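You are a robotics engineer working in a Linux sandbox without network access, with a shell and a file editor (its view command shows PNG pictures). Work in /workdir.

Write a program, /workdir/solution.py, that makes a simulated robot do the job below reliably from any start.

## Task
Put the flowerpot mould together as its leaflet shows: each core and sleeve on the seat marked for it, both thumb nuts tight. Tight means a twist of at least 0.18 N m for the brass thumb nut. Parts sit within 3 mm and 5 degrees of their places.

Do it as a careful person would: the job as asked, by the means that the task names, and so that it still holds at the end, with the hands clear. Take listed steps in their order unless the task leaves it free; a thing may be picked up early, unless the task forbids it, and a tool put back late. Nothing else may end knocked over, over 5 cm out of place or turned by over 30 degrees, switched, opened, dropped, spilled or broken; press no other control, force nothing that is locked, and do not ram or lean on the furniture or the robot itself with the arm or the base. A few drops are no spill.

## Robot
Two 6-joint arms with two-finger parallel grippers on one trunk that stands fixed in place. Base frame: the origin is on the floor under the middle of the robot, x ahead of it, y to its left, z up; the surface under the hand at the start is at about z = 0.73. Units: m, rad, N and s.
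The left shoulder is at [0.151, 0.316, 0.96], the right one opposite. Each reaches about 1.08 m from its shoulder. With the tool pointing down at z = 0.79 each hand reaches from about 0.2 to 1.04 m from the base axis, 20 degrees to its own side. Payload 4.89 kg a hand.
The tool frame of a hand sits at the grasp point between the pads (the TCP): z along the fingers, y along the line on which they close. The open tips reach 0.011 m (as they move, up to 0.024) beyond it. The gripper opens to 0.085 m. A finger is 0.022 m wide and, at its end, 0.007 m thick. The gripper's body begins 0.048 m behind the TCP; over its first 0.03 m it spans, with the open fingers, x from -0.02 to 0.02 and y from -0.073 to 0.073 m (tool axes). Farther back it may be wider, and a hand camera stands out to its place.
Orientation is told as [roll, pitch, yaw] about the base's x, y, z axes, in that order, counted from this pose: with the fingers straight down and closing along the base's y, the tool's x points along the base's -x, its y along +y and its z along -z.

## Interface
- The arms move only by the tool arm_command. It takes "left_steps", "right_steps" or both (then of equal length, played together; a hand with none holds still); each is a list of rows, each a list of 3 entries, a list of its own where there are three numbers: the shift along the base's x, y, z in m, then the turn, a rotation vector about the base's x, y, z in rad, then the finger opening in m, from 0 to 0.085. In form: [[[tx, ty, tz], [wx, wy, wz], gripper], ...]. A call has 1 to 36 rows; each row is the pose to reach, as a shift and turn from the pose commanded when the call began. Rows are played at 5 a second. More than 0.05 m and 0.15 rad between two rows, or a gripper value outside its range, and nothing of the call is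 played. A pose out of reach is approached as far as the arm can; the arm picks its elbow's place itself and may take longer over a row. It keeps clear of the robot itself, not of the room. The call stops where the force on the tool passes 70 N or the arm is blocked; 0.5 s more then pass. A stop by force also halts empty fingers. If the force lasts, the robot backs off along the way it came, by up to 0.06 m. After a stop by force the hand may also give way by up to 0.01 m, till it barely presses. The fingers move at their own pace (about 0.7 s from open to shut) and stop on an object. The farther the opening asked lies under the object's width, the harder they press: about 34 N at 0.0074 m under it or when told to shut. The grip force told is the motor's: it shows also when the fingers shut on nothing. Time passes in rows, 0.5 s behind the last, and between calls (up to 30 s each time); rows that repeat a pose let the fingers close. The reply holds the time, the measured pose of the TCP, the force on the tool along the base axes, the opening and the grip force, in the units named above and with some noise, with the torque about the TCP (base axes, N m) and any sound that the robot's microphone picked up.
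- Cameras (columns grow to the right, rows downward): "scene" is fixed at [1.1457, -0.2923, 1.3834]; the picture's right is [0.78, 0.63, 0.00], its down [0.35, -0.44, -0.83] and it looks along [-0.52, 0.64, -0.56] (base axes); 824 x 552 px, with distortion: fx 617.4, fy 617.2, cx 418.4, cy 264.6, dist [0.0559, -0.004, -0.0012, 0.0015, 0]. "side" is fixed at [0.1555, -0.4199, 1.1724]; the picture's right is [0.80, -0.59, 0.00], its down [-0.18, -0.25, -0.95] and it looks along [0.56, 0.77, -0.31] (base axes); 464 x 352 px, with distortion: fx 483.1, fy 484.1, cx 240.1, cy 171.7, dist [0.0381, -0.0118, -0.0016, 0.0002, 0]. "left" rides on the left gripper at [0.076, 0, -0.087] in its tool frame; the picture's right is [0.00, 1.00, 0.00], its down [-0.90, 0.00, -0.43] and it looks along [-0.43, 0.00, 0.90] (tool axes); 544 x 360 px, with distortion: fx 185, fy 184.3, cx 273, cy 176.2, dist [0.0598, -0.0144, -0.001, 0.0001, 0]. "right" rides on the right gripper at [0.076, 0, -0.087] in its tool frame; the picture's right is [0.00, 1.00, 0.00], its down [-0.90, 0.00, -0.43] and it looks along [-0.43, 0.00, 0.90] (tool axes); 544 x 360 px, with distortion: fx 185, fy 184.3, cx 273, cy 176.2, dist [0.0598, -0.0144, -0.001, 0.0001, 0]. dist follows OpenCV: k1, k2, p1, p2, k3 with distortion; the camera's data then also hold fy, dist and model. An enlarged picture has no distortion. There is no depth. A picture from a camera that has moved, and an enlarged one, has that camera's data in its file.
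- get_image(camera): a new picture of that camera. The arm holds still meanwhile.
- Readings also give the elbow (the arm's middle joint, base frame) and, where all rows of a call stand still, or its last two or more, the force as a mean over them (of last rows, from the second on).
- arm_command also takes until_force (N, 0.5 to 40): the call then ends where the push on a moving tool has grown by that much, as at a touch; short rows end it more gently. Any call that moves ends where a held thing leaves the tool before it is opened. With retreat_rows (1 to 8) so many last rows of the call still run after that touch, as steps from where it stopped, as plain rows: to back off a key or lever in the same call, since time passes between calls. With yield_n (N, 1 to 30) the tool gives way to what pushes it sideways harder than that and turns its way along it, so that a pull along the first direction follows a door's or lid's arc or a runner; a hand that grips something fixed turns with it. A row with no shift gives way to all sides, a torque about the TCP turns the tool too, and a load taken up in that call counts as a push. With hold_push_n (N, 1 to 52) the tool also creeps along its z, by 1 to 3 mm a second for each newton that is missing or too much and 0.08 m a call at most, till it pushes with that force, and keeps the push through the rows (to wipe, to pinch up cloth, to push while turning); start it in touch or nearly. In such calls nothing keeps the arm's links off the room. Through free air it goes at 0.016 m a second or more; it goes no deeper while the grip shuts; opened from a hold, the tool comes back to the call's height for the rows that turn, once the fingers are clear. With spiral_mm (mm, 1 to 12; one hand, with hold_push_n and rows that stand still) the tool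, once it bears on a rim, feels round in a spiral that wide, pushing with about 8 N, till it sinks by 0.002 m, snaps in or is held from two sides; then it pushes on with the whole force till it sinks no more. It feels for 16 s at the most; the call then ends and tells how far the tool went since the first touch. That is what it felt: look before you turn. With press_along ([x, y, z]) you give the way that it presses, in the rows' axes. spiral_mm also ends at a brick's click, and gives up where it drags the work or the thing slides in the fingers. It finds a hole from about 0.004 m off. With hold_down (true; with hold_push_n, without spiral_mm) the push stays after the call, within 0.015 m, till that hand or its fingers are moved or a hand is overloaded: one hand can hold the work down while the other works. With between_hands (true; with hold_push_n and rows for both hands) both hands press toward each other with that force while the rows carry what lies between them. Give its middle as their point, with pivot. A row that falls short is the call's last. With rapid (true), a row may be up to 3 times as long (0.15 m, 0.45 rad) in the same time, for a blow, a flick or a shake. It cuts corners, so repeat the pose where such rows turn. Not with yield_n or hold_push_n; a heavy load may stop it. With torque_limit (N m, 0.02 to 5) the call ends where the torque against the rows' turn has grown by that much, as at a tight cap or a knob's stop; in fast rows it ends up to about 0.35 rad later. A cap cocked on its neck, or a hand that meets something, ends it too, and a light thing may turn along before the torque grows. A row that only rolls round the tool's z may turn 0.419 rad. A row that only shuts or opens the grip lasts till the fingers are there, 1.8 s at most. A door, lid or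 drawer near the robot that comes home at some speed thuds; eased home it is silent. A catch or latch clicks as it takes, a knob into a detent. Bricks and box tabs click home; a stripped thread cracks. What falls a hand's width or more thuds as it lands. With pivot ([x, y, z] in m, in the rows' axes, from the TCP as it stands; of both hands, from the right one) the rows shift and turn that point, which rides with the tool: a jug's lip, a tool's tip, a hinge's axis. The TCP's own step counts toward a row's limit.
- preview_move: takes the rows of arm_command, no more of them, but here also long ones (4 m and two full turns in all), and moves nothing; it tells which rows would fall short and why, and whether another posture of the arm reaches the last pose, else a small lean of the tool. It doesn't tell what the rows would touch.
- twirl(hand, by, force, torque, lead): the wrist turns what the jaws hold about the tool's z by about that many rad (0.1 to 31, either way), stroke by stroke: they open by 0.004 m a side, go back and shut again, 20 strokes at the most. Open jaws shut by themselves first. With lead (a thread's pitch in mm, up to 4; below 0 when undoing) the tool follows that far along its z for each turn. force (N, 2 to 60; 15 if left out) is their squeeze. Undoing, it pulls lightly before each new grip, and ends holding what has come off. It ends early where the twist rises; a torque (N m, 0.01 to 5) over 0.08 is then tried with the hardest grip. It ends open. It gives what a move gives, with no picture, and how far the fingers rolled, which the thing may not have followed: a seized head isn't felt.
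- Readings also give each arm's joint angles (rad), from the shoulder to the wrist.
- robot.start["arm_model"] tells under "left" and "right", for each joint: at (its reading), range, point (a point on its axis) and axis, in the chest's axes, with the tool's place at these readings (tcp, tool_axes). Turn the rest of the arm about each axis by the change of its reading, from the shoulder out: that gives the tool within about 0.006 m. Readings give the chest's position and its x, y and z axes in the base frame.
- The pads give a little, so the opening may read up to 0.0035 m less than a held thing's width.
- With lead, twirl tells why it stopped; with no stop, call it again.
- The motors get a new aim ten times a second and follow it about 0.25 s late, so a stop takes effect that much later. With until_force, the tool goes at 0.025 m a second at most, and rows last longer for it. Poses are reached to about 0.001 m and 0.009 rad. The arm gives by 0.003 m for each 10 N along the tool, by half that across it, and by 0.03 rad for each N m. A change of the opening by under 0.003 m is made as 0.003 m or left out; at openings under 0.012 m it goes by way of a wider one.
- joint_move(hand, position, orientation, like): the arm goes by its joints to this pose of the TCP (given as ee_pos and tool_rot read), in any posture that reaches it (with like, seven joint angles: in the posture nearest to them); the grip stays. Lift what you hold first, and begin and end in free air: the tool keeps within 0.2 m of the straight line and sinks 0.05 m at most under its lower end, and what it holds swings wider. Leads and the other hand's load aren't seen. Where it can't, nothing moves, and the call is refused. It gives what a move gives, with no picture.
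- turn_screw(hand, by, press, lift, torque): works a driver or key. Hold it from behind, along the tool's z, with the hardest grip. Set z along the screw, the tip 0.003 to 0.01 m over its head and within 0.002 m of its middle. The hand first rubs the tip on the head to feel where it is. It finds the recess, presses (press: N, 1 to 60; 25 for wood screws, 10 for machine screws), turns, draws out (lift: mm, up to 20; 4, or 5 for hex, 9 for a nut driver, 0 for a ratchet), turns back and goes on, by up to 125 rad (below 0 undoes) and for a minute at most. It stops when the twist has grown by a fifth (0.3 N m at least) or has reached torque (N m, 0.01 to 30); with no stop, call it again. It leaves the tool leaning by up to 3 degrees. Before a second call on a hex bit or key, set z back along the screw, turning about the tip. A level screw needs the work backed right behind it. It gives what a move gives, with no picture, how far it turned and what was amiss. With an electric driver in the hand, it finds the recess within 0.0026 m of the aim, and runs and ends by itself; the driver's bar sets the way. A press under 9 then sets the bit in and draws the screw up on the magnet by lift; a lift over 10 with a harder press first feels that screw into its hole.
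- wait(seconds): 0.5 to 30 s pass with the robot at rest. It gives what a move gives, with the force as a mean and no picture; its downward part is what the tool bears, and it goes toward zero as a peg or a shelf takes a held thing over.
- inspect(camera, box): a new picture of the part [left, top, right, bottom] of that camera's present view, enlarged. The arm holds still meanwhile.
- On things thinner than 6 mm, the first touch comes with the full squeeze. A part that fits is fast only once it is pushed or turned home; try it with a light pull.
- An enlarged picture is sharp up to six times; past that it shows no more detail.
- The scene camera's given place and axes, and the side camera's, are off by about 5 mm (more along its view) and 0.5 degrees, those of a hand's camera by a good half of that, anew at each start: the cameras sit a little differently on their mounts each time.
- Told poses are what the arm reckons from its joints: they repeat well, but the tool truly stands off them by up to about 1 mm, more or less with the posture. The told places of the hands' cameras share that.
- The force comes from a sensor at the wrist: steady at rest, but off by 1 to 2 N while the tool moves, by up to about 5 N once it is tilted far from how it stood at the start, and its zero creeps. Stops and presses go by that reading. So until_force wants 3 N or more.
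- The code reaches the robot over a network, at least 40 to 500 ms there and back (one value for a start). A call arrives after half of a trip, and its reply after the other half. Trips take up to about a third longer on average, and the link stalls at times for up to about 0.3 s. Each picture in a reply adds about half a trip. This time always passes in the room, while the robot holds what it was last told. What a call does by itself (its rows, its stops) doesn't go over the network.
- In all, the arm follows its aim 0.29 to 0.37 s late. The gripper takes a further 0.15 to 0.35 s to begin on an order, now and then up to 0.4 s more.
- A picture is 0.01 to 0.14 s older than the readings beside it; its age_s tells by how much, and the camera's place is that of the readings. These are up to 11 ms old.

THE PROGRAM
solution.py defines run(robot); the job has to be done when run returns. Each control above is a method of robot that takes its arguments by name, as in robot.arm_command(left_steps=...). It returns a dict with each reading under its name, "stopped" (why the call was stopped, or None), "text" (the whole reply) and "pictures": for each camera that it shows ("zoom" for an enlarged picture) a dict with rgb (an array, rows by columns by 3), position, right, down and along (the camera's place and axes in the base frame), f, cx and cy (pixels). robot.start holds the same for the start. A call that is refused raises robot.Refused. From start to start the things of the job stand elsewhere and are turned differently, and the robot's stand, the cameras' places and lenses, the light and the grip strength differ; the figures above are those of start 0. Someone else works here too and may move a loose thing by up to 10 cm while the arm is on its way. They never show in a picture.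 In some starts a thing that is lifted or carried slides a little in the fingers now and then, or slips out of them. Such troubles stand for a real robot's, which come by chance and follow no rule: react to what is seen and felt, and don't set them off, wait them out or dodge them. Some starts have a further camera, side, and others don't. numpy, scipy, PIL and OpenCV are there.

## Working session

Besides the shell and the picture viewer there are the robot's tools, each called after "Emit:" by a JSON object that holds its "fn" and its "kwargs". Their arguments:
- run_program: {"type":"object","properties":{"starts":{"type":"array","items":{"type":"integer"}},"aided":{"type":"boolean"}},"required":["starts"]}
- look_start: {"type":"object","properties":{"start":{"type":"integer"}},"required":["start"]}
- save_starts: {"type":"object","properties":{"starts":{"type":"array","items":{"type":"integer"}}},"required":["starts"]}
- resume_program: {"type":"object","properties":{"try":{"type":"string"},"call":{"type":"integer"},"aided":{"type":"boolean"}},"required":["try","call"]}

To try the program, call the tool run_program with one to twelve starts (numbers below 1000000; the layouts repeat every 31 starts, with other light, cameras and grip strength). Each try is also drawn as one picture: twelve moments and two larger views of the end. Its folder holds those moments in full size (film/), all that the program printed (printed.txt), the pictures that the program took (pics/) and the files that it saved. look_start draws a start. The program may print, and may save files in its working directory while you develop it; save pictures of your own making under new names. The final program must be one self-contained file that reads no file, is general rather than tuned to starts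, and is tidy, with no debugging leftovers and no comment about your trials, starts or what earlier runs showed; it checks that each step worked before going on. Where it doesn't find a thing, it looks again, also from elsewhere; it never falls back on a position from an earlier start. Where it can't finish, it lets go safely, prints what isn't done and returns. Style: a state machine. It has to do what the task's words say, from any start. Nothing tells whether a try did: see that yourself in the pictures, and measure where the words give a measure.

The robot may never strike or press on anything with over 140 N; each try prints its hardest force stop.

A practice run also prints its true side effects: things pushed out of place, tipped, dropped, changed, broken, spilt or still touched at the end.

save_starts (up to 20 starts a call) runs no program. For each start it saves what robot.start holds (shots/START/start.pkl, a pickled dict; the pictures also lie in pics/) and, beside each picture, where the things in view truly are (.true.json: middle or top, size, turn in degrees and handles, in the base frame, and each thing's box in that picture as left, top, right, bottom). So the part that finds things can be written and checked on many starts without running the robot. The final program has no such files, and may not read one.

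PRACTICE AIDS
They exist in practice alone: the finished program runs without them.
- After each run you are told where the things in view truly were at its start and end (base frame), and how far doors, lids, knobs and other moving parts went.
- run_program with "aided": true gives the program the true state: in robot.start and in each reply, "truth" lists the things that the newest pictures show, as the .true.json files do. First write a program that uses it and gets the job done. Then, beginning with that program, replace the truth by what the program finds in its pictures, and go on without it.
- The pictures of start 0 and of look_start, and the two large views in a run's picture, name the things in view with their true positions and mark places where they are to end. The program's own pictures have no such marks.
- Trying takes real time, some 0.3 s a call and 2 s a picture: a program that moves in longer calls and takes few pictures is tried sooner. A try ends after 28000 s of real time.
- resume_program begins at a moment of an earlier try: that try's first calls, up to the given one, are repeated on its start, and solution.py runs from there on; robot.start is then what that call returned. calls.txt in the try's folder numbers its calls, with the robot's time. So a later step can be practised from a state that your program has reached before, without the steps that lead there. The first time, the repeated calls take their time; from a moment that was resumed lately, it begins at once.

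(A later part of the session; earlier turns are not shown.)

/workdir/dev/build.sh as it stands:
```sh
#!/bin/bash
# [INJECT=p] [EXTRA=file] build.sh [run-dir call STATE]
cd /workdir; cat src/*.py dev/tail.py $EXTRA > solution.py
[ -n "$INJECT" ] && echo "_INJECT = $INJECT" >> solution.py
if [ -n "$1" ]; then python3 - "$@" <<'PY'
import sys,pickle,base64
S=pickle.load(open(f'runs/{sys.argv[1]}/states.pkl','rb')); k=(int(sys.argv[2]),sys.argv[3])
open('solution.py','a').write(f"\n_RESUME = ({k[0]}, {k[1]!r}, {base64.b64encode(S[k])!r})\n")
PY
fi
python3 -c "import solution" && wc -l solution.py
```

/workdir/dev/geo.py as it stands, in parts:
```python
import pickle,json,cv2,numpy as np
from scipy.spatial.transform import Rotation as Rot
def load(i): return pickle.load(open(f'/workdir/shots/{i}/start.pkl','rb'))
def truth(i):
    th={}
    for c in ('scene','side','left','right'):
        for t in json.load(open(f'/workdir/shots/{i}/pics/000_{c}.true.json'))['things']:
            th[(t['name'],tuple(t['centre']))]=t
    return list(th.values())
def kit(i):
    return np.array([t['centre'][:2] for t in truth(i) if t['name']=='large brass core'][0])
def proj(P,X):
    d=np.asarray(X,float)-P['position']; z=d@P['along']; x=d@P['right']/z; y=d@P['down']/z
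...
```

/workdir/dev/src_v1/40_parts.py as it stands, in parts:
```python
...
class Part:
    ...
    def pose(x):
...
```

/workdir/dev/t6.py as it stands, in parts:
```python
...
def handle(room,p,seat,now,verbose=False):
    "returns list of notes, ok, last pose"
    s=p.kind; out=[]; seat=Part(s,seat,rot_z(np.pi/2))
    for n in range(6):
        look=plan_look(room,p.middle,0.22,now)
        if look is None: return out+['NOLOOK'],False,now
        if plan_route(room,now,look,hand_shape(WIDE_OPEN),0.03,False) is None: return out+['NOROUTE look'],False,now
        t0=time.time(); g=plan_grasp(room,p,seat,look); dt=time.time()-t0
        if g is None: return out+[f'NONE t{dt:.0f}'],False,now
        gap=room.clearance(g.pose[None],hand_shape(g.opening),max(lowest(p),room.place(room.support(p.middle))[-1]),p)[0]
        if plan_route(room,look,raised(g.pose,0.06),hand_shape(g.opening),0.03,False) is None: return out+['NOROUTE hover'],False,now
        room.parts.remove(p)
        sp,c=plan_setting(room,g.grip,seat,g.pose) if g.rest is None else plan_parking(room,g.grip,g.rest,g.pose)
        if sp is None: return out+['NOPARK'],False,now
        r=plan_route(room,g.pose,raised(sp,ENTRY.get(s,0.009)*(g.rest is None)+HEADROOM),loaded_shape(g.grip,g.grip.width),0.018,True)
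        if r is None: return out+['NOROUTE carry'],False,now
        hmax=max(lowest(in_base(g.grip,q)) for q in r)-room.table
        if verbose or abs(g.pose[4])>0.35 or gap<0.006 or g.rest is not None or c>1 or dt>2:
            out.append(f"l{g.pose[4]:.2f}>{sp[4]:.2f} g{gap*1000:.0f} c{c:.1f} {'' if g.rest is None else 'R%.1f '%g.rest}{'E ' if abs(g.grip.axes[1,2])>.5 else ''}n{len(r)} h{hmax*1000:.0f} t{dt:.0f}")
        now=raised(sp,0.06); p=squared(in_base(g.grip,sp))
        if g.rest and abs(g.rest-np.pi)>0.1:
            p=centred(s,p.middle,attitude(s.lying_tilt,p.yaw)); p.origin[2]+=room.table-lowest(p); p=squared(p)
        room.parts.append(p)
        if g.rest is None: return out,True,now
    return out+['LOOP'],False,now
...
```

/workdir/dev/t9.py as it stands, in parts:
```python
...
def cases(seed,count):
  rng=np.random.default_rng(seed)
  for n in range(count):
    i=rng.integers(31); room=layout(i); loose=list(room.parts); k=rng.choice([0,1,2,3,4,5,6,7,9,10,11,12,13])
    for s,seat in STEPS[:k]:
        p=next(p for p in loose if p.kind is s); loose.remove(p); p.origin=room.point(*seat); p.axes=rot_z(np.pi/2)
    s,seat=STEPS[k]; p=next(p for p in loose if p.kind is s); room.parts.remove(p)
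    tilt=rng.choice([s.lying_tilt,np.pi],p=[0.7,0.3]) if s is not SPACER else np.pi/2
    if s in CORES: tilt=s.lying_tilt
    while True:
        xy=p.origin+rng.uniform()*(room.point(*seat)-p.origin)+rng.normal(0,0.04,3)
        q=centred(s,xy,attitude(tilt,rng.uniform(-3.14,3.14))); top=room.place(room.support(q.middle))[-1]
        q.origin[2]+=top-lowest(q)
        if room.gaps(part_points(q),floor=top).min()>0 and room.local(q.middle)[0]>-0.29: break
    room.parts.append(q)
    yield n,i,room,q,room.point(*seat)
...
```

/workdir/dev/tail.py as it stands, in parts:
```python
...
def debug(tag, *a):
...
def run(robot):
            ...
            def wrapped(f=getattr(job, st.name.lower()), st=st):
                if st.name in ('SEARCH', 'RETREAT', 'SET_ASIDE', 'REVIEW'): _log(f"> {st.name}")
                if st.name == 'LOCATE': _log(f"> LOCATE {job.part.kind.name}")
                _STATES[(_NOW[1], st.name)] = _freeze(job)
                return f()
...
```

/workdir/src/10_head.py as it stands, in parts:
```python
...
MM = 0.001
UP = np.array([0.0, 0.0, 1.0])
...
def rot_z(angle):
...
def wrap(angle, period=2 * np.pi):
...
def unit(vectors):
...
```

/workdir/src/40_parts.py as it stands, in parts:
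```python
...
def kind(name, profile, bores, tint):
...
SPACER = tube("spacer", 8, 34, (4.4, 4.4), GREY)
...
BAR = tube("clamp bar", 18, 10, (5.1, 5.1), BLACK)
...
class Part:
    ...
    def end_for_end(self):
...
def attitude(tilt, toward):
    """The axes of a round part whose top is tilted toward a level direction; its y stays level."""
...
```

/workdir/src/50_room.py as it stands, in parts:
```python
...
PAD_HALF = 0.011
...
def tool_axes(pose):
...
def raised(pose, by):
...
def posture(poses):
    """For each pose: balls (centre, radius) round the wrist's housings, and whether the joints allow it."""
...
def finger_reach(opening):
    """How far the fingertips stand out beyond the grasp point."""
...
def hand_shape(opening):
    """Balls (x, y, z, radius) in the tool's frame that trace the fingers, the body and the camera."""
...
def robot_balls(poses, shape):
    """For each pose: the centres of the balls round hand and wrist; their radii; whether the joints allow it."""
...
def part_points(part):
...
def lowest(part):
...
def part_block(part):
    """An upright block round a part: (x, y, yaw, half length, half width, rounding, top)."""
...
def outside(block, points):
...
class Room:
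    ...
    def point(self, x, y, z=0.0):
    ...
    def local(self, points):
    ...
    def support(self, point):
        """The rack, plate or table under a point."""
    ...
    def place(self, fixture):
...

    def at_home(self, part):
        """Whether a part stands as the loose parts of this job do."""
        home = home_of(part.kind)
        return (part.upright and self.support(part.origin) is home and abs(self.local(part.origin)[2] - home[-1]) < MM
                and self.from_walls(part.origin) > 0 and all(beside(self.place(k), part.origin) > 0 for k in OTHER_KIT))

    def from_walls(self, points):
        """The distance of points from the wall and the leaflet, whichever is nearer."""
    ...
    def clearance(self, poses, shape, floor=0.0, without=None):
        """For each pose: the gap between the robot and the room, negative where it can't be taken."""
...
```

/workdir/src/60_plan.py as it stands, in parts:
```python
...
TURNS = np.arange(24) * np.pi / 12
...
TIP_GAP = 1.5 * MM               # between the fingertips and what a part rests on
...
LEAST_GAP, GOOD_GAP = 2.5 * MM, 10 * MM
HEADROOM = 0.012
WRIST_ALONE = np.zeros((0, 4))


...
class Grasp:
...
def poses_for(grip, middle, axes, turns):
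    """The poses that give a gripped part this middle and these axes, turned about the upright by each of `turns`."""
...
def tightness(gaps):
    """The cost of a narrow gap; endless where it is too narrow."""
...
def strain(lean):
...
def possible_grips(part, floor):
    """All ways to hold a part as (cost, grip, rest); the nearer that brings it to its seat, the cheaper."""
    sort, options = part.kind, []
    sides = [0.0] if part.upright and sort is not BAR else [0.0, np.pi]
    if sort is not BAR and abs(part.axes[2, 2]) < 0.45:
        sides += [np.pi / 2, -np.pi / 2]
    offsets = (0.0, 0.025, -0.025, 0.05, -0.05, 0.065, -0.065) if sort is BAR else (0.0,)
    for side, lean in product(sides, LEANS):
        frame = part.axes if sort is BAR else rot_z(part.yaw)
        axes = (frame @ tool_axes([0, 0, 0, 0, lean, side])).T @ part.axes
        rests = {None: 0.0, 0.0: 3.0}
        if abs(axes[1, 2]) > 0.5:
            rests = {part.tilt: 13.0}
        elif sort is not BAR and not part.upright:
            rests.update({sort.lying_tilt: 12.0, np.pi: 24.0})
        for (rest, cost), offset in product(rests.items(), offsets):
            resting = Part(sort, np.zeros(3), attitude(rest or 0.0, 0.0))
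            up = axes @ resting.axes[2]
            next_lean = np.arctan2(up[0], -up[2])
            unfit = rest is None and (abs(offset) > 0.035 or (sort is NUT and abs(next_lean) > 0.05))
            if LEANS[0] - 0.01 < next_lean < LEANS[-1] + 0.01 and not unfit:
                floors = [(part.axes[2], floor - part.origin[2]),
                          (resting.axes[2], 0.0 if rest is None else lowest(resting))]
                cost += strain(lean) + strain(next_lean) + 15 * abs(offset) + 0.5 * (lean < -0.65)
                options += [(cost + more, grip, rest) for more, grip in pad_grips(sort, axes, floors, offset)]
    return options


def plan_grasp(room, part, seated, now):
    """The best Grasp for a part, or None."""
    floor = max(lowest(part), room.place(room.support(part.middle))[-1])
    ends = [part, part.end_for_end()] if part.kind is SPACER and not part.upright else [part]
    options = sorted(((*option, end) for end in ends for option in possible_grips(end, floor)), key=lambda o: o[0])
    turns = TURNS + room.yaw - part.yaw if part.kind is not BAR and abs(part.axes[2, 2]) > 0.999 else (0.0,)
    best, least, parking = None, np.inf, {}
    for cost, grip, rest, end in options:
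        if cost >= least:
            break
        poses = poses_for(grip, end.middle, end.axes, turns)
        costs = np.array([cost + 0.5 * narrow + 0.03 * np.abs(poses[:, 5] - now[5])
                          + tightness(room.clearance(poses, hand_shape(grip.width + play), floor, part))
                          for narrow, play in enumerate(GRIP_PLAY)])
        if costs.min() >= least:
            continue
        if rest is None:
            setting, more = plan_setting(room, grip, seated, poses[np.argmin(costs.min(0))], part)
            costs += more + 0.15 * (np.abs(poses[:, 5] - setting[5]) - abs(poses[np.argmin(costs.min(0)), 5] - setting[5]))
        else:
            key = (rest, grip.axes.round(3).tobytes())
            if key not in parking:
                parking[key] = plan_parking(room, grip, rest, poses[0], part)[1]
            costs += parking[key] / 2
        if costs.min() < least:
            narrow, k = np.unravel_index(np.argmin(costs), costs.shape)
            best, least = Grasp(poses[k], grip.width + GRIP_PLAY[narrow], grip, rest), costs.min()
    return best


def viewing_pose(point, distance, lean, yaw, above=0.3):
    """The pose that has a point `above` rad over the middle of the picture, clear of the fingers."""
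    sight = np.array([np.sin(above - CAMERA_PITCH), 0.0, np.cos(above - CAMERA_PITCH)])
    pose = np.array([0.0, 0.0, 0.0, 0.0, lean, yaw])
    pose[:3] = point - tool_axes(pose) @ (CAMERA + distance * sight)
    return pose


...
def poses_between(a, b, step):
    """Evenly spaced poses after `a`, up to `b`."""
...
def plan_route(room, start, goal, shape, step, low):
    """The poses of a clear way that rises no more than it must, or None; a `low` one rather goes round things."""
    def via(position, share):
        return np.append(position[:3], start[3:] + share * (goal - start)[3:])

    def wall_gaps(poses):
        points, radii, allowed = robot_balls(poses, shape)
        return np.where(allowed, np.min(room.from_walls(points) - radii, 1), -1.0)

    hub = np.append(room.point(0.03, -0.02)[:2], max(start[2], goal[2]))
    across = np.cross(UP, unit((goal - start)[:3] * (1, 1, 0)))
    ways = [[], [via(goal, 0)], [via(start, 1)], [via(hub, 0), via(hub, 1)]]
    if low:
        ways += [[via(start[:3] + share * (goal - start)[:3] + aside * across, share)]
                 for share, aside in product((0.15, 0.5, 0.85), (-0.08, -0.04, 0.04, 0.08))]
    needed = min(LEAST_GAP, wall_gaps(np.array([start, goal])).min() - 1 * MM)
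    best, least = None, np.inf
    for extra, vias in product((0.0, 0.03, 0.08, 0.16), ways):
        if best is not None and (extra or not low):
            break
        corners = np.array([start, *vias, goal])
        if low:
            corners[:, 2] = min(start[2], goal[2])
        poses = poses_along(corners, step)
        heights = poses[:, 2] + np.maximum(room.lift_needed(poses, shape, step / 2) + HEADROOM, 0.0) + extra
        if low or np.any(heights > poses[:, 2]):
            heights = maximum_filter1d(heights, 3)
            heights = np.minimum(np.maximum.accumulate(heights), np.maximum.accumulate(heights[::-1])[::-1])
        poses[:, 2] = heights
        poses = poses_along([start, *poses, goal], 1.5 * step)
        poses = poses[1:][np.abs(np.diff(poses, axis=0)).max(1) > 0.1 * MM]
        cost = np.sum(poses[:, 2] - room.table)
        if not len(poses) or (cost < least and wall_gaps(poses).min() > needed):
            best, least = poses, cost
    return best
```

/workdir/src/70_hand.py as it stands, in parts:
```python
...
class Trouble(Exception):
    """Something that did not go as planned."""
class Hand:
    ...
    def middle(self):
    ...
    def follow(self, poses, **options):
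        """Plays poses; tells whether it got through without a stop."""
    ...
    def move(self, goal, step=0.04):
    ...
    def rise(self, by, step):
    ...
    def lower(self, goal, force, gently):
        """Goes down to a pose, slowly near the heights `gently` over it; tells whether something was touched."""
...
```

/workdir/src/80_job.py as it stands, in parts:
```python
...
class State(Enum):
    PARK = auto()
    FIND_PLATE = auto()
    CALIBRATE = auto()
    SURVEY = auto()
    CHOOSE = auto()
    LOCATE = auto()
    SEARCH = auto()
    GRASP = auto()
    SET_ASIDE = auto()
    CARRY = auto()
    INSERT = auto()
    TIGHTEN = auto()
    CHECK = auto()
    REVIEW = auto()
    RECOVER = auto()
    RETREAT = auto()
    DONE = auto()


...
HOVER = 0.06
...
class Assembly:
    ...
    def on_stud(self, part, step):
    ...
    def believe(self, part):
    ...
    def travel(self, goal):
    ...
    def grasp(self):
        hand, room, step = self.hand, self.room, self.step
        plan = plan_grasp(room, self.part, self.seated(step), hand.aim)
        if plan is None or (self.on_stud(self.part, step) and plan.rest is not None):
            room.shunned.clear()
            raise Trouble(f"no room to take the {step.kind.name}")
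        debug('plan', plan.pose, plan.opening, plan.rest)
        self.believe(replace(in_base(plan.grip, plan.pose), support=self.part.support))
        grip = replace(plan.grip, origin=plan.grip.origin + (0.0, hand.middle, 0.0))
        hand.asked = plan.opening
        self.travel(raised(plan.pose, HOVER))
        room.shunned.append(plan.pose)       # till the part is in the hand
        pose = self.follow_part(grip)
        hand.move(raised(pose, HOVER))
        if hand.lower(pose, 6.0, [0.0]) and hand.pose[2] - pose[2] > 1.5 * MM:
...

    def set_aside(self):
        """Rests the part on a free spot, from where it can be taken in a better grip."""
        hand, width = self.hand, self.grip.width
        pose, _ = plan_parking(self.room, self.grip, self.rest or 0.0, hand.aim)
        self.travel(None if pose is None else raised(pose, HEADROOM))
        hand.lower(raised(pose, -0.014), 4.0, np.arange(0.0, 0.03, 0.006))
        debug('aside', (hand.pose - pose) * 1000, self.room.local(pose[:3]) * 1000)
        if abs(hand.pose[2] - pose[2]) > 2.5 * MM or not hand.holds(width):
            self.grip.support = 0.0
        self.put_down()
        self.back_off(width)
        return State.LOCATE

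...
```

```bash
cd /workdir; python3 - <<'E'
def sub(f,a,b):
    s=open(f).read(); assert s.count(a)==1,(f,a,s.count(a)); open(f,'w').write(s.replace(a,b))
sub('src/50_room.py','''    def at_home(self, part):''','''    def floor(self, part):
        """The height that a part rests at, its peg aside."""
        return max(lowest(part), self.place(self.support(part.middle))[-1])

    def at_home(self, part):''')
sub('src/60_plan.py','''    floor = max(lowest(part), room.place(room.support(part.middle))[-1])
''','''    floor = room.floor(part)
''')
sub('src/60_plan.py','''def viewing_pose(''','''def plan_nudge(room, part):
    """The poses from and to which the shut fingers best push a part into the open, or None."""
    def cramped(point):
        near = max(0.04 - room.gaps(point[None], floor=point[2], without=part)[0] + part.kind.radius, 0.0)
        return 30 * near + 8 * np.linalg.norm(np.maximum(np.abs(room.local(point)[:2]) - 0.1, 0.0))

    floor, points, shut = room.floor(part), part_points(part), hand_shape(0.0)
    foot = np.append(part.middle[:2], floor)
    tips = np.array([(0.0, 0.0, 0.0, 0.0, lean, wrap(room.yaw + yaw))
                     for lean, yaw in product((-0.4, 0.0, 0.3, 0.6, 0.9), TURNS[::2])])
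    tips[:, :3] = (foot + np.outer(2 * TIP_GAP + PAD_HALF * np.abs(np.sin(tips[:, 4])), UP)
                   - finger_reach(0.0) * tool_axes(tips)[..., 2])
    pushes = [length * rot_z(angle)[:, 0] for length, angle in product((0.02, 0.05), TURNS)]
    best, least = None, np.inf
    for push in sorted(pushes, key=lambda push: cramped(foot + push)):
        cost, way = cramped(foot + push), np.linspace(0.0, 1.0, 5)[:, None] * np.append(push, np.zeros(3))
        if cost >= least or room.gaps(points[:, None] + way[1:, :3], floor=floor, without=part).min() < -3 * MM:
            continue
        starts, placed = tips.copy(), np.zeros(len(tips), bool)
        while not placed.all():
            starts[~placed, :3] -= 3 * MM * unit(push)
            balls, radii, _ = robot_balls(starts, shut)
            placed = np.min(outside(part_block(part), balls) - radii, 1) > LEAST_GAP
        gaps = room.clearance((starts[:, None] + way).reshape(-1, 6), shut, floor, part).reshape(len(tips), -1)
        costs = cost + 0.2 * tightness(gaps.min(1)) + 0.2 * strain(tips[:, 4])
        if costs.min() < least:
            best, least = starts[np.argmin(costs)] + way[[0, -1]], costs.min()
    return best


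def viewing_pose(''')
sub('src/60_plan.py','''    def wall_gaps(poses):
        points, radii, allowed = robot_balls(poses, shape)
        return np.where(allowed, np.min(room.from_walls(points) - radii, 1), -1.0)
''','''    def wall_gap(poses):
        points, radii, _ = robot_balls(poses, shape)
        return np.min(room.from_walls(points) - radii)
''')
sub('src/60_plan.py','''    ways = [[], [via(goal, 0)], [via(start, 1)], [via(hub, 0), via(hub, 1)]]
''','''    level = np.array([1, 1, 1, 0, 0, 1])
    ways = [[], [via(goal, 0)], [via(start, 1)], [via(hub, 0), via(hub, 1)], [via(hub, 0) * level, via(hub, 1) * level]]
''')
sub('src/60_plan.py','''    needed = min(LEAST_GAP, wall_gaps(np.array([start, goal])).min() - 1 * MM)
    best, least = None, np.inf
    for extra, vias in product((0.0, 0.03, 0.08, 0.16), ways):
        if best is not None and (extra or not low):
            break
''','''    needed = min(LEAST_GAP, wall_gap(np.array([start, goal])) - 1 * MM)
    best, least = None, np.inf
    for extra, vias in product((0.0, 0.03, 0.08, 0.16), ways):
        if least < AWKWARD and (extra or not low):
            break
''')
sub('src/60_plan.py','''        cost = np.sum(poses[:, 2] - room.table)
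        if not len(poses) or (cost < least and wall_gaps(poses).min() > needed):
            best, least = poses, cost
    return best
''','''        if not len(poses):
            return poses
        cost = np.sum(poses[:, 2] - room.table) + AWKWARD * np.sum(~posture(poses)[2])
        if cost < min(least, 5 * AWKWARD) and wall_gap(poses) > needed:
            best, least = poses, cost
    return best
''')
sub('src/60_plan.py','''HEADROOM = 0.012
''','''HEADROOM = 0.012
AWKWARD = 100.0                  # the cost of a pose on the way that the arm may not quite reach
''')
sub('src/80_job.py','''    GRASP = auto()
''','''    GRASP = auto()
    NUDGE = auto()
''')
sub('src/80_job.py','''        if plan is None or (self.on_stud(self.part, step) and plan.rest is not None):
            room.shunned.clear()
            raise Trouble(f"no room to take the {step.kind.name}")
''','''        if plan is None or (self.on_stud(self.part, step) and plan.rest is not None):
            room.shunned.clear()
            return State.LOCATE if self.on_stud(self.part, step) else State.NUDGE
''')
sub('src/80_job.py','''    def set_aside(self):''','''    def nudge(self):
        """Pushes a part that the fingers can't get round a little way into the open."""
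        hand, part = self.hand, self.part
        plan = plan_nudge(self.room, part)
        if plan is None:
            raise Trouble(f"no room to take the {part.kind.name}")
        start, end = plan
        debug('nudge', start * 1000, (end - start) * 1000)
        hand.asked = 0.0
        self.travel(raised(start, HOVER))
        self.room.shunned.append(start)
        if hand.lower(start, 5.0, [0.0]):
            raise Trouble("the fingers met something")
        hand.follow(poses_between(hand.aim, end, 4 * MM), until_force=6.0)
        self.believe(replace(part, origin=part.origin + (hand.pose - start)[:3], support=0.0))
        hand.move(hand.aim + 3 * MM * unit(start - end))
        hand.rise(HOVER, 0.02)
        return State.LOCATE

    def set_aside(self):''')
sub('dev/tail.py',"('SEARCH', 'RETREAT', 'SET_ASIDE', 'REVIEW')","('SEARCH', 'RETREAT', 'SET_ASIDE', 'REVIEW', 'NUDGE')")
sub('dev/t6.py','''        if g is None: return out+[f'NONE t{dt:.0f}'],False,now
''','''        if g is None:
            t0=time.time(); nd=plan_nudge(room,p); dt=time.time()-t0
            if nd is None: return out+[f'NONE t{dt:.0f}'],False,now
            if plan_route(room,look,raised(nd[0],0.06),hand_shape(0.0),0.03,False) is None: return out+['NOROUTE nudge'],False,now
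            p.origin=p.origin+(nd[1]-nd[0])[:3]; p.origin[2]+=room.place(room.support(p.middle))[-1]-lowest(p)
            out.append(f"NUDGE {((nd[1]-nd[0])[:2]*1000).round().astype(int)} l{nd[0,4]:.1f} t{dt:.0f}"); continue
''')
sub('dev/t6.py','for n in range(6):','for n in range(9):')
E
cd dev; (timeout 550 python3 t9.py 1 50 1 10 13 21 30 31 34 42 > a.out &); timeout 550 python3 t9.py 2 50 15 45 > b.out;  sleep 100; cat a.out b.out | cut -c1-300
```

```text
BAD 1 1 L 30 medium c 107 100 [ 84 206  -3] | NUDGE [-10 -17] l0.9 t3 , NUDGE [-17 -10] l0.6 t3 , NUDGE [-19  -5] l0.6 t2 , NONE t2 43
ok  1 10 L 23 pouring  90 71 [  39 -117   -5] | NUDGE [20  0] l0.0 t2 , l0.84>-0.73 g4 c0.8 9
ok  1 13 L 5 red slee 90 103 [22  6 17] | NUDGE [-20   0] l0.0 t3 , l0.00>0.00 g11 c0.4 R1.6 , l0.92>-0.65 g21 c0.0 20
ok  1 21 L 16 large co 107 -168 [-21  64  12] | l0.00>0.00 g9 c1.2 R1.9 , l1.09>-0.77 g10 c0.1 R0.0 , l0.00>0.00 g50 c0.0 3
BAD 1 30 L 24 spacer 90 -36 [26 96 -6] | NONE t1 12
ok  1 31 L 25 pouring  90 50 [   0 -111   -5] | NUDGE [-50   0] l0.3 t1 , NUDGE [-50   0] l0.3 t1 , l0.00>0.00 g21 c0.1 R1.6 , l1.01>-0.56 g10 c0.5 20
ok  1 34 L 5 thumb nu 90 5 [123 169  -1] | NUDGE [ 14 -14] l0.6 t3 , l0.25>0.25 g3 c0.4 R1.6 E , l0.92>-0.65 g15 c0.2 R0.0 , l0.00>0.00 g37 c0.0 23
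BAD 1 42 L 11 thumb nu 90 -29 [28 68 13] | NUDGE [ 0 20] l0.9 t3 , NUDGE [-10  17] l0.0 t4 , NONE t1 32
BAD 2 15 L 24 yellow s 90 -125 [-28  26  15] | NUDGE [  0 -50] l-0.4 t3 , NUDGE [ 0 50] l-0.4 t3 , NUDGE [  0 -50] l-0.4 t3 , NUDGE [ 0 50] l-0.4 t3 , NUDGE [  0 -50] l-0.4 t3 , NUDGE [ 0 50] l-0.4 t3 , NUDGE [  0 -50] l-0.4 t3 , NUDGE [ 0 50] l-0.4 t3 , NUDGE [  0 -50] l-0.4 t3 , LOOP 118
ok  2 45 L 16 blue sle 90 156 [162 -30   5] | l0.92>-0.65 g7 c0.2 0
```

```bash
cd /workdir; cat > dev/sub.py <<'E'
def sub(f,a,b):
    f='/workdir/'+f; s=open(f).read(); assert s.count(a)==1,(f,a,s.count(a)); open(f,'w').write(s.replace(a,b))
E
cd dev; python3 - <<'E'
from sub import sub
sub('src/60_plan.py','''        frame = part.axes if sort is BAR else rot_z(part.yaw)
        axes = (frame @ tool_axes([0, 0, 0, 0, lean, side])).T @ part.axes
''','''        axes = tool_axes([0, 0, 0, 0, lean, side]).T @ attitude(0.0 if sort is BAR else part.tilt, 0.0)
''')
sub('src/60_plan.py','''    ends = [part, part.end_for_end()] if part.kind is SPACER and not part.upright else [part]
    options = sorted(((*option, end) for end in ends for option in possible_grips(end, floor)), key=lambda o: o[0])
    turns = TURNS + room.yaw - part.yaw if part.kind is not BAR and abs(part.axes[2, 2]) > 0.999 else (0.0,)
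''','''    lying = part.kind is not BAR and abs(part.axes[2, 2]) < 0.999
    ends = [part, part.end_for_end()] if lying and part.kind is SPACER else [part]
    options = sorted(((cost + 8 * abs(roll), grip, rest, end.axes @ rot_z(roll))
                      for end, roll in product(ends, (0.0, -0.2, 0.2, -0.35, 0.35) if lying else (0.0,))
                      for cost, grip, rest in possible_grips(replace(end, axes=end.axes @ rot_z(roll)), floor)),
                     key=lambda option: option[0])
    turns = (0.0,) if lying or part.kind is BAR else TURNS + room.yaw - part.yaw
''')
sub('src/60_plan.py','''    for cost, grip, rest, end in options:
        if cost >= least:
            break
        poses = poses_for(grip, end.middle, end.axes, turns)
''','''    for cost, grip, rest, axes in options:
        if cost >= least:
            break
        poses = poses_for(grip, part.middle, axes, turns)
        if room.clearance(poses, WRIST_ALONE).max() < LEAST_GAP:
            continue
''')
sub('src/60_plan.py','product((0.02, 0.05), TURNS)]','product((0.02, 0.05, 0.09), TURNS)]')
sub('src/60_plan.py','''        cost, way = cramped(foot + push), np.linspace(0.0, 1.0, 5)[:, None] * np.append(push, np.zeros(3))
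''','''        cost = cramped(foot + push)
        way = np.linspace(0.0, 1.0, int(np.linalg.norm(push) / 0.012) + 2)[:, None] * np.append(push, np.zeros(3))
''')
sub('dev/t6.py','''f"l{g.pose[4]:.2f}>''','''f"{'r%.1f '%g.pose[3] if abs(g.pose[3])>0.01 else ''}l{g.pose[4]:.2f}>''')
sub('dev/t9.py','''if room.gaps(part_points(q),floor=top).min()>0 and''','''if room.gaps(np.vstack([part_points(q),(part_points(q)+part_points(q)[::-1])/2,(part_points(q)+np.roll(part_points(q),12,0))/2]),floor=top).min()>0 and''')
E
(timeout 570 python3 t9.py 1 50 > a.out &); timeout 570 python3 t9.py 2 50 > b.out;  sleep 5; cat a.out b.out | grep -c ok; cat a.out b.out | grep -E 'BAD|NUDGE| r-?0' | cut -c1-300
```

```text
81
ok  1 1 L 30 medium c 107 100 [ 84 206  -3] | NUDGE [-10 -17] l0.9 t4 , NUDGE [-17 -10] l0.6 t3 , r0.2 l-0.47>-0.48 g3 c1.3 R1.9 , l1.09>-0.77 g10 c0.0 R0.0 , l0.00>0.00 g48 c0.0 60
ok  1 10 L 23 pouring  90 71 [  39 -117   -5] | NUDGE [90  0] l0.0 t3 , l0.84>-0.73 g11 c0.8 22
ok  1 14 L 15 blue sle 90 8 [25 89 19] | r0.5 l0.85>-0.65 g6 c0.3 1
ok  1 19 L 10 thumb nu 90 -117 [30 99 -1] | r-0.2 l0.00>0.00 g4 c0.3 R1.6 , l1.09>-0.48 g10 c0.3 R0.0 , l0.00>0.00 g21 c0.1 11
ok  1 24 L 14 pouring  90 -139 [  45 -236   -5] | NUDGE [87 23] l0.6 t2 , l0.25>0.25 g7 c0.4 R1.6 , l1.01>-0.56 g12 c0.0 26
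ok  2 0 L 25 yellow s 90 -112 [-61 103   1] | r0.3 l0.82>-0.73 g4 c0.6 3
ok  2 16 L 24 yellow s 90 -125 [-28  26  15] | r-0.4 l-0.52>1.01 g3 c2.0 6
ok  2 30 L 22 yellow s 90 151 [60 49  1] | r0.2 l-0.47>1.09 g3 c0.7 R0.0 , l0.00>0.00 g82 c0.0 4
ok  2 36 L 15 yellow s 90 122 [ -31 -167   14] | r-0.7 l0.99>-0.48 g7 c0.3 5
```

```bash
cd /workdir/dev; cat a.out b.out | awk '{print $NF}' | sort -n | tr '\n' ' '; echo; cat a.out b.out | awk '$NF>25' | cut -c1-250; tail -1 a.out b.out | cut -c1-200; tail -n1 a.out | cut -c1-100; tail -n1 b.out | cut -c1-100; pgrep -a python
```

```text
0 1 1 1 1 1 1 1 1 1 1 1 2 2 2 2 2 2 2 2 2 2 3 3 3 3 3 3 3 3 3 3 3 3 4 4 4 4 4 4 4 4 4 4 4 4 5 5 5 5 5 5 5 6 6 6 6 6 6 6 7 8 8 8 8 8 9 9 9 11 11 11 12 14 14 15 17 17 21 22 26 26 60 
ok  1 1 L 30 medium c 107 100 [ 84 206  -3] | NUDGE [-10 -17] l0.9 t4 , NUDGE [-17 -10] l0.6 t3 , r0.2 l-0.47>-0.48 g3 c1.3 R1.9 , l1.09>-0.77 g10 c0.0 R0.0 , l0.00>0.00 g48 c0.0 60
ok  1 5 L 9 spacer 90 121 [55 12 -6] | l0.34>0.34 g4 c0.6 R1.6 , l-0.56>1.01 g21 c0.5 R0.0 , l0.00>0.00 g25 c0.0 26
ok  1 24 L 14 pouring  90 -139 [  45 -236   -5] | NUDGE [87 23] l0.6 t2 , l0.25>0.25 g7 c0.4 R1.6 , l1.01>-0.56 g12 c0.0 26
ok  1 32 L 1 thumb nu 180 -109 [-129   63   -7] | l0.92>-0.65 g23 c0.1 R1.6 , l0.92>-0.65 g12 c0.0 R
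ok  2 49 L 7 spacer 90 -48 [ 73 -18  -6] | l-0.48>1.09 g15 c0.6 R0.0 , l-0.08>-0.08 g27 c0.0 4
```

```bash
cd /workdir/dev; pkill -f t9.py; timeout -s INT 40 python3 t9.py 1 50 33 2>&1 | tail -12 | cut -c1-200; tail -n2 a.out | cut -c1-200
```

```text
ok  1 33 L 20 spacer 90 -8 [158 -63  -6] | l0.42>0.42 g4 c0.4 R1.6 , l0.92>-0.65 g13 c0.1 R0.0 , l0.00>0.00 g29 c0.0 14
ok  1 34 L 1 thumb nu 90 53 [-102   30   -1] | l-0.48>1.09 g6 c0.8 R0.0 , l0.00>0.00 g37 c0.0 1
ok  1 35 L 30 yellow s 180 -54 [-20 150  16] | l-0.56>1.01 g10 c1.0 R1.6 , l0.92>-0.65 g31 c0.6 2
```

```bash
cd /workdir; pkill -f t9.py; INJECT=0.25 dev/build.sh
```

```text
1935 solution.py
```

Emit:
{"fn": "run_program", "kwargs": {"starts": [31,34,36,50,51,53,56,59], "aided": true}}

```text
start 31: the program ran to its end; ended at 1760 s after 730 calls; force stops 0; side effects: none; picture: runs/016_start31/film.png
truly, at the start (base frame, m): small brass core middle [0.733, 0.45, 0.748], turned -90.0 degrees; yellow mould sleeve middle [0.915, 0.234, 0.747], turned 130.0 degrees; white pouring cup middle [0.678, 0.155, 0.745], turned -90.0 degrees; medium brass core middle [0.788, 0.45, 0.749], turned -90.0 degrees; red mould sleeve middle [0.569, 0.302, 0.747], turned -121.0 degrees; white pouring cup middle [0.733, 0.155, 0.745], turned -90.0 degrees; large brass core middle [0.678, 0.45, 0.751], turned -90.0 degrees; blue mould sleeve middle [0.847, 0.093, 0.747], turned -160.0 degrees; white pouring cup middle [0.788, 0.155, 0.745], turned -90.0 degrees; black clamp bar middle [0.857, 0.395, 0.735], turned -78.0 degrees; steel spacer middle [0.643, 0.07, 0.747], turned -71.0 degrees; steel spacer middle [0.518, 0.304, 0.747], turned -160.0 degrees; brass thumb nut middle [0.592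, 0.388, 0.737], turned -166.0 degrees; brass thumb nut middle [0.955, 0.541, 0.737], turned 67.0 degrees; green door panel middle [0.685, -0.015, 0.789], turned -90.0 degrees; glazed wall pane middle [0.725, -0.015, 0.789], turned -90.0 degrees
truly, at the end (base frame, m): small brass core middle [0.698, 0.348, 0.749], turned -90.0 degrees; yellow mould sleeve middle [0.698, 0.348, 0.761], turned 127.0 degrees; white pouring cup middle [0.678, 0.155, 0.745], turned -90.0 degrees; medium brass core middle [0.698, 0.305, 0.75], turned 23.0 degrees; red mould sleeve middle [0.698, 0.306, 0.761], turned -76.0 degrees; white pouring cup middle [0.733, 0.155, 0.745], turned -90.0 degrees; large brass core middle [0.698, 0.262, 0.752], turned -34.0 degrees; blue mould sleeve middle [0.698, 0.262, 0.761], turned -130.0 degrees; white pouring cup middle [0.788, 0.155, 0.745], turned -90.0 degrees; black clamp bar middle [0.698, 0.306, 0.783], turned -90.0 degrees; steel spacer middle [0.698, 0.383, 0.761], turned -67.0 degrees; steel spacer middle [0.698, 0.227, 0.761], turned -159.0 degrees; brass thumb nut middle [0.698, 0.383, 0.795], turned -52.0 degrees; brass thumb nut middle [0.955, 0.541, 0.737], turned 67.0 degrees; mould leaflet middle [1.058, 0.277, 0.863], turned -90.0 degrees
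left: 4

start 34: the program ran to its end; ended at 1692 s after 680 calls; force stops 0; side effects: none; picture: runs/016_start34/film.png
truly, at the start (base frame, m): small brass core middle [0.633, 0.5, 0.748], turned -90.0 degrees; yellow mould sleeve middle [0.688, 0.356, 0.747], turned 153.0 degrees; white pouring cup middle [0.578, 0.205, 0.745], turned -90.0 degrees; medium brass core middle [0.688, 0.5, 0.749], turned -90.0 degrees; red mould sleeve middle [0.768, 0.494, 0.747], turned -7.0 degrees; white pouring cup middle [0.633, 0.205, 0.745], turned -90.0 degrees; large brass core middle [0.578, 0.5, 0.751], turned -90.0 degrees; blue mould sleeve middle [0.76, 0.168, 0.747], turned -47.0 degrees; white pouring cup middle [0.688, 0.205, 0.745], turned -90.0 degrees; black clamp bar middle [0.445, 0.289, 0.735], turned 28.0 degrees; steel spacer middle [0.7, 0.421, 0.747], turned -75.0 degrees; steel spacer middle [0.637, 0.422, 0.747], turned -170.0 degrees; brass thumb nut middle [0.606, 0.58, 0.737], turned -52.0 degrees; brass thumb nut middle [0.778, 0.576, 0.737], turned -144.0 degrees; green door panel middle [0.585, 0.035, 0.789], turned -90.0 degrees; glazed wall pane middle [0.625, 0.035, 0.789], turned -90.0 degrees
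truly, at the end (base frame, m): small brass core middle [0.598, 0.398, 0.749], turned -72.0 degrees; yellow mould sleeve middle [0.598, 0.398, 0.761], turned 152.0 degrees; white pouring cup middle [0.598, 0.312, 0.791], turned -90.0 degrees; medium brass core middle [0.598, 0.355, 0.75], turned -90.0 degrees; red mould sleeve middle [0.599, 0.355, 0.761], turned -8.0 degrees; white pouring cup middle [0.598, 0.398, 0.791], turned -90.0 degrees; large brass core middle [0.598, 0.312, 0.752], turned -44.0 degrees; blue mould sleeve middle [0.598, 0.312, 0.761], turned -54.0 degrees; white pouring cup middle [0.598, 0.355, 0.791], turned 22.0 degrees; black clamp bar middle [0.598, 0.355, 0.783], turned 90.0 degrees; steel spacer middle [0.598, 0.433, 0.761], turned -99.0 degrees; steel spacer middle [0.598, 0.277, 0.761], turned 103.0 degrees; brass thumb nut middle [0.598, 0.277, 0.795], turned -9.0 degrees; brass thumb nut middle [0.598, 0.433, 0.795], turned -99.0 degrees; mould leaflet middle [0.965, 0.35, 0.863], turned -88.0 degrees; grooved white post middle [0.767, 0.074, 0.801], turned -90.0 degrees
left: 0

start 36: the program ran to its end; ended at 1646 s after 738 calls; force stops 0; side effects: none; picture: runs/016_start36/film.png
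truly, at the start (base frame, m): small brass core middle [0.633, 0.5, 0.748], turned -90.0 degrees; yellow mould sleeve middle [0.576, 0.575, 0.747], turned -59.0 degrees; white pouring cup middle [0.578, 0.205, 0.745], turned -90.0 degrees; medium brass core middle [0.688, 0.5, 0.749], turned -90.0 degrees; red mould sleeve middle [0.527, 0.371, 0.747], turned 8.0 degrees; white pouring cup middle [0.633, 0.205, 0.745], turned -90.0 degrees; large brass core middle [0.578, 0.5, 0.751], turned -90.0 degrees; blue mould sleeve middle [0.681, 0.267, 0.747], turned 150.0 degrees; white pouring cup middle [0.688, 0.205, 0.745], turned -90.0 degrees; black clamp bar middle [0.74, 0.389, 0.735], turned -132.0 degrees; steel spacer middle [0.577, 0.152, 0.747], turned 8.0 degrees; steel spacer middle [0.644, 0.156, 0.747], turned -23.0 degrees; brass thumb nut middle [0.78, 0.538, 0.737], turned 85.0 degrees; brass thumb nut middle [0.69, 0.591, 0.737], turned -47.0 degrees; green door panel middle [0.585, 0.035, 0.789], turned -90.0 degrees; glazed wall pane middle [0.625, 0.035, 0.789], turned -90.0 degrees
truly, at the end (base frame, m): small brass core middle [0.598, 0.398, 0.749], turned -102.0 degrees; yellow mould sleeve middle [0.598, 0.398, 0.761], turned -46.0 degrees; white pouring cup middle [0.598, 0.312, 0.791], turned -90.0 degrees; medium brass core middle [0.598, 0.355, 0.75], turned -59.0 degrees; red mould sleeve middle [0.598, 0.355, 0.761], turned 87.0 degrees; white pouring cup middle [0.597, 0.399, 0.791], turned -89.0 degrees; large brass core middle [0.598, 0.312, 0.752], turned -168.0 degrees; blue mould sleeve middle [0.598, 0.312, 0.761], turned 150.0 degrees; white pouring cup middle [0.598, 0.355, 0.791], turned -90.0 degrees; black clamp bar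 middle [0.598, 0.356, 0.783], turned -90.0 degrees; steel spacer middle [0.598, 0.433, 0.761], turned 23.0 degrees; steel spacer middle [0.598, 0.277, 0.761], turned 24.0 degrees; brass thumb nut middle [0.598, 0.433, 0.795], turned 119.0 degrees; brass thumb nut middle [0.598, 0.277, 0.795], turned -3.0 degrees; green door panel middle [0.585, 0.035, 0.789], turned -90.0 degrees; glazed wall pane middle [0.625, 0.035, 0.789], turned -90.0 degrees
left: 0

start 50: the program ran to its end; ended at 1253 s after 596 calls; force stops 0; side effects: none; picture: runs/016_start50/film.png
truly, at the start (base frame, m): small brass core middle [0.533, 0.5, 0.748], turned -90.0 degrees; yellow mould sleeve middle [0.394, 0.352, 0.747], turned 48.0 degrees; white pouring cup middle [0.478, 0.205, 0.745], turned -90.0 degrees; medium brass core middle [0.588, 0.5, 0.749], turned -90.0 degrees; red mould sleeve middle [0.718, 0.139, 0.747], turned 127.0 degrees; white pouring cup middle [0.533, 0.205, 0.745], turned -90.0 degrees; large brass core middle [0.478, 0.5, 0.751], turned -90.0 degrees; blue mould sleeve middle [0.644, 0.443, 0.747], turned 110.0 degrees; white pouring cup middle [0.588, 0.205, 0.745], turned -90.0 degrees; black clamp bar middle [0.323, 0.504, 0.735], turned -82.0 degrees; steel spacer middle [0.333, 0.268, 0.747], turned -102.0 degrees; steel spacer middle [0.536, 0.362, 0.747], turned -141.0 degrees; brass thumb nut middle [0.601, 0.345, 0.737], turned -83.0 degrees; brass thumb nut middle [0.636, 0.246, 0.737], turned 15.0 degrees; green door panel middle [0.485, 0.035, 0.789], turned -90.0 degrees; glazed wall pane middle [0.525, 0.035, 0.789], turned -90.0 degrees
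truly, at the end (base frame, m): small brass core middle [0.498, 0.398, 0.749], turned -90.0 degrees; yellow mould sleeve middle [0.498, 0.398, 0.761], turned 48.0 degrees; white pouring cup middle [0.478, 0.205, 0.745], turned -90.0 degrees; medium brass core middle [0.498, 0.355, 0.75], turned -89.0 degrees; red mould sleeve middle [0.498, 0.356, 0.761], turned 128.0 degrees; white pouring cup middle [0.533, 0.205, 0.745], turned -90.0 degrees; large brass core middle [0.498, 0.312, 0.752], turned -13.0 degrees; blue mould sleeve middle [0.498, 0.313, 0.761], turned 169.0 degrees; white pouring cup middle [0.588, 0.205, 0.745], turned -90.0 degrees; black clamp bar middle [0.323, 0.504, 0.735], turned -82.0 degrees; steel spacer middle [0.498, 0.433, 0.761], turned -112.0 degrees; steel spacer middle [0.508, 0.281, 0.762], turned 146.0 degrees; brass thumb nut middle [0.601, 0.345, 0.737], turned -83.0 degrees; brass thumb nut middle [0.636, 0.246, 0.737], turned 15.0 degrees; glazed wall pane middle [0.525, 0.035, 0.789], turned -90.0 degrees; green door panel middle [0.485, 0.035, 0.789], turned -90.0 degrees
left: 7

start 51: the program ran to its end; ended at 1409 s after 569 calls; force stops 0; side effects: none; picture: runs/016_start51/film.png
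truly, at the start (base frame, m): small brass core middle [0.583, 0.45, 0.748], turned -90.0 degrees; yellow mould sleeve middle [0.675, 0.086, 0.747], turned 68.0 degrees; white pouring cup middle [0.528, 0.155, 0.745], turned -90.0 degrees; medium brass core middle [0.638, 0.45, 0.749], turned -90.0 degrees; red mould sleeve middle [0.325, 0.333, 0.747], turned 125.0 degrees; white pouring cup middle [0.583, 0.155, 0.745], turned -90.0 degrees; large brass core middle [0.528, 0.45, 0.751], turned -90.0 degrees; blue mould sleeve middle [0.455, 0.533, 0.747], turned -122.0 degrees; white pouring cup middle [0.638, 0.155, 0.745], turned -90.0 degrees; black clamp bar middle [0.699, 0.282, 0.735], turned -152.0 degrees; steel spacer middle [0.707, 0.154, 0.747], turned 128.0 degrees; steel spacer middle [0.495, 0.139, 0.747], turned 61.0 degrees; brass thumb nut middle [0.671, 0.395, 0.737], turned -166.0 degrees; brass thumb nut middle [0.45, 0.339, 0.737], turned 156.0 degrees; glazed wall pane middle [0.575, -0.015, 0.789], turned -90.0 degrees; green door panel middle [0.535, -0.015, 0.789], turned -90.0 degrees
truly, at the end (base frame, m): small brass core middle [0.548, 0.348, 0.749], turned -90.0 degrees; yellow mould sleeve middle [0.548, 0.348, 0.761], turned 53.0 degrees; white pouring cup middle [0.548, 0.304, 0.791], turned -90.0 degrees; medium brass core middle [0.548, 0.305, 0.75], turned -120.0 degrees; red mould sleeve middle [0.548, 0.305, 0.761], turned 125.0 degrees; white pouring cup middle [0.548, 0.262, 0.791], turned -112.0 degrees; large brass core middle [0.548, 0.262, 0.752], turned -58.0 degrees; blue mould sleeve middle [0.548, 0.262, 0.761], turned -180.0 degrees; white pouring cup middle [0.548, 0.347, 0.791], turned -75.0 degrees;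 black clamp bar middle [0.548, 0.304, 0.783], turned -90.0 degrees; steel spacer middle [0.548, 0.383, 0.761], turned 75.0 degrees; steel spacer middle [0.548, 0.227, 0.761], turned 136.0 degrees; brass thumb nut middle [0.548, 0.227, 0.795], turned -126.0 degrees; brass thumb nut middle [0.548, 0.383, 0.795], turned -36.0 degrees; mould leaflet middle [0.918, 0.261, 0.863], turned -87.0 degrees; grooved white post middle [0.717, 0.024, 0.801], turned -90.0 degrees
left: 0

start 53: the program ran to its end; ended at 1446 s after 569 calls; force stops 0; side effects: none; picture: runs/016_start53/film.png
truly, at the start (base frame, m): small brass core middle [0.633, 0.45, 0.748], turned -90.0 degrees; yellow mould sleeve middle [0.733, 0.492, 0.747], turned 73.0 degrees; white pouring cup middle [0.578, 0.155, 0.745], turned -90.0 degrees; medium brass core middle [0.688, 0.45, 0.749], turned -90.0 degrees; red mould sleeve middle [0.517, 0.098, 0.747], turned -133.0 degrees; white pouring cup middle [0.633, 0.155, 0.745], turned -90.0 degrees; large brass core middle [0.578, 0.45, 0.751], turned -90.0 degrees; blue mould sleeve middle [0.632, 0.534, 0.747], turned -1.0 degrees; white pouring cup middle [0.688, 0.155, 0.745], turned -90.0 degrees; black clamp bar middle [0.759, 0.18, 0.735], turned -91.0 degrees; steel spacer middle [0.821, 0.161, 0.747], turned 70.0 degrees; steel spacer middle [0.687, 0.339, 0.747], turned -176.0 degrees; brass thumb nut middle [0.749, 0.422, 0.737], turned -113.0 degrees; brass thumb nut middle [0.577, 0.504, 0.737], turned -38.0 degrees; green door panel middle [0.585, -0.015, 0.789], turned -90.0 degrees; glazed wall pane middle [0.625, -0.015, 0.789], turned -90.0 degrees
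truly, at the end (base frame, m): small brass core middle [0.598, 0.348, 0.749], turned -90.0 degrees; yellow mould sleeve middle [0.597, 0.348, 0.761], turned 81.0 degrees; white pouring cup middle [0.598, 0.305, 0.791], turned -90.0 degrees; medium brass core middle [0.598, 0.305, 0.75], turned 24.0 degrees; red mould sleeve middle [0.597, 0.305, 0.761], turned -132.0 degrees; white pouring cup middle [0.598, 0.262, 0.791], turned -90.0 degrees; large brass core middle [0.598, 0.262, 0.752], turned -114.0 degrees; blue mould sleeve middle [0.598, 0.262, 0.761], turned 14.0 degrees; white pouring cup middle [0.598, 0.348, 0.791], turned -90.0 degrees; black clamp bar middle [0.598, 0.305, 0.783], turned -90.0 degrees; steel spacer middle [0.598, 0.383, 0.761], turned 68.0 degrees; steel spacer middle [0.598, 0.227, 0.761], turned -176.0 degrees; brass thumb nut middle [0.598, 0.227, 0.795], turned -68.0 degrees; brass thumb nut middle [0.598, 0.383, 0.795], turned 3.0 degrees; mould leaflet middle [0.957, 0.32, 0.863], turned -91.0 degrees; grooved white post middle [0.767, 0.024, 0.801], turned -90.0 degrees
left: 0

start 56: the program ran to its end; ended at 1020 s after 376 calls; force stops 0; side effects: none; picture: runs/016_start56/film.png
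truly, at the start (base frame, m): small brass core middle [0.683, 0.55, 0.748], turned -90.0 degrees; yellow mould sleeve middle [0.848, 0.385, 0.747], turned -136.0 degrees; white pouring cup middle [0.628, 0.255, 0.745], turned -90.0 degrees; medium brass core middle [0.738, 0.55, 0.749], turned -90.0 degrees; red mould sleeve middle [0.547, 0.398, 0.747], turned -84.0 degrees; white pouring cup middle [0.683, 0.255, 0.745], turned -90.0 degrees; large brass core middle [0.628, 0.55, 0.751], turned -90.0 degrees; blue mould sleeve middle [0.738, 0.422, 0.747], turned -142.0 degrees; white pouring cup middle [0.738, 0.255, 0.745], turned -90.0 degrees; black clamp bar middle [0.722, 0.2, 0.735], turned 9.0 degrees; steel spacer middle [0.764, 0.357, 0.747], turned -178.0 degrees; steel spacer middle [0.57, 0.303, 0.747], turned -111.0 degrees; brass thumb nut middle [0.538, 0.537, 0.737], turned -151.0 degrees; brass thumb nut middle [0.775, 0.601, 0.737], turned -159.0 degrees; green door panel middle [0.635, 0.085, 0.789], turned -90.0 degrees; glazed wall pane middle [0.675, 0.085, 0.789], turned -90.0 degrees
truly, at the end (base frame, m): small brass core middle [0.664, 0.51, 0.739], turned 5.0 degrees; yellow mould sleeve middle [0.848, 0.385, 0.747], turned -136.0 degrees; white pouring cup middle [0.628, 0.255, 0.745], turned -90.0 degrees; medium brass core middle [0.648, 0.405, 0.75], turned -120.0 degrees; red mould sleeve middle [0.547, 0.398, 0.747], turned -84.0 degrees; white pouring cup middle [0.683, 0.255, 0.745], turned -90.0 degrees; large brass core middle [0.648, 0.362, 0.752], turned -135.0 degrees; blue mould sleeve middle [0.738, 0.422, 0.747], turned -142.0 degrees; white pouring cup middle [0.738, 0.255, 0.745], turned -90.0 degrees; black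 clamp bar middle [0.722, 0.2, 0.735], turned 9.0 degrees; steel spacer middle [0.764, 0.357, 0.747], turned -178.0 degrees; steel spacer middle [0.57, 0.303, 0.747], turned -111.0 degrees; brass thumb nut middle [0.538, 0.537, 0.737], turned -151.0 degrees; brass thumb nut middle [0.775, 0.601, 0.737], turned -159.0 degrees; mould leaflet middle [1.004, 0.408, 0.863], turned -87.0 degrees
left: 12

start 59: the program ran to its end; ended at 1216 s after 544 calls; force stops 0; side effects: none; picture: runs/016_start59/film.png
truly, at the start (base frame, m): small brass core middle [0.633, 0.45, 0.748], turned -90.0 degrees; yellow mould sleeve middle [0.827, 0.47, 0.747], turned 97.0 degrees; white pouring cup middle [0.578, 0.155, 0.745], turned -90.0 degrees; medium brass core middle [0.688, 0.45, 0.749], turned -90.0 degrees; red mould sleeve middle [0.762, 0.479, 0.747], turned -175.0 degrees; white pouring cup middle [0.633, 0.155, 0.745], turned -90.0 degrees; large brass core middle [0.578, 0.45, 0.751], turned -90.0 degrees; blue mould sleeve middle [0.513, 0.455, 0.747], turned 102.0 degrees; white pouring cup middle [0.688, 0.155, 0.745], turned -90.0 degrees; black clamp bar middle [0.781, 0.307, 0.735], turned 100.0 degrees; steel spacer middle [0.549, 0.384, 0.747], turned -127.0 degrees; steel spacer middle [0.654, 0.206, 0.747], turned 35.0 degrees; brass thumb nut middle [0.44, 0.344, 0.737], turned -38.0 degrees; brass thumb nut middle [0.686, 0.364, 0.737], turned -15.0 degrees; green door panel middle [0.585, -0.015, 0.789], turned -90.0 degrees; glazed wall pane middle [0.625, -0.015, 0.789], turned -90.0 degrees
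truly, at the end (base frame, m): small brass core middle [0.598, 0.348, 0.749], turned -90.0 degrees; yellow mould sleeve middle [0.597, 0.348, 0.761], turned 82.0 degrees; white pouring cup middle [0.597, 0.348, 0.791], turned -90.0 degrees; medium brass core middle [0.598, 0.305, 0.75], turned -120.0 degrees; red mould sleeve middle [0.598, 0.305, 0.761], turned -175.0 degrees; white pouring cup middle [0.597, 0.305, 0.791], turned -90.0 degrees; large brass core middle [0.598, 0.262, 0.752], turned -90.0 degrees; blue mould sleeve middle [0.598, 0.262, 0.761], turned 117.0 degrees; white pouring cup middle [0.597, 0.262, 0.791], turned -90.0 degrees; black clamp bar middle [0.597, 0.305, 0.783], turned 90.0 degrees; steel spacer middle [0.598, 0.227, 0.761], turned -23.0 degrees; steel spacer middle [0.598, 0.383, 0.761], turned -67.0 degrees; brass thumb nut middle [0.598, 0.227, 0.795], turned 4.0 degrees; brass thumb nut middle [0.598, 0.383, 0.795], turned -59.0 degrees; mould leaflet middle [0.969, 0.321, 0.863], turned -88.0 degrees; grooved white post middle [0.767, 0.024, 0.801], turned -90.0 degrees
left: 0
```

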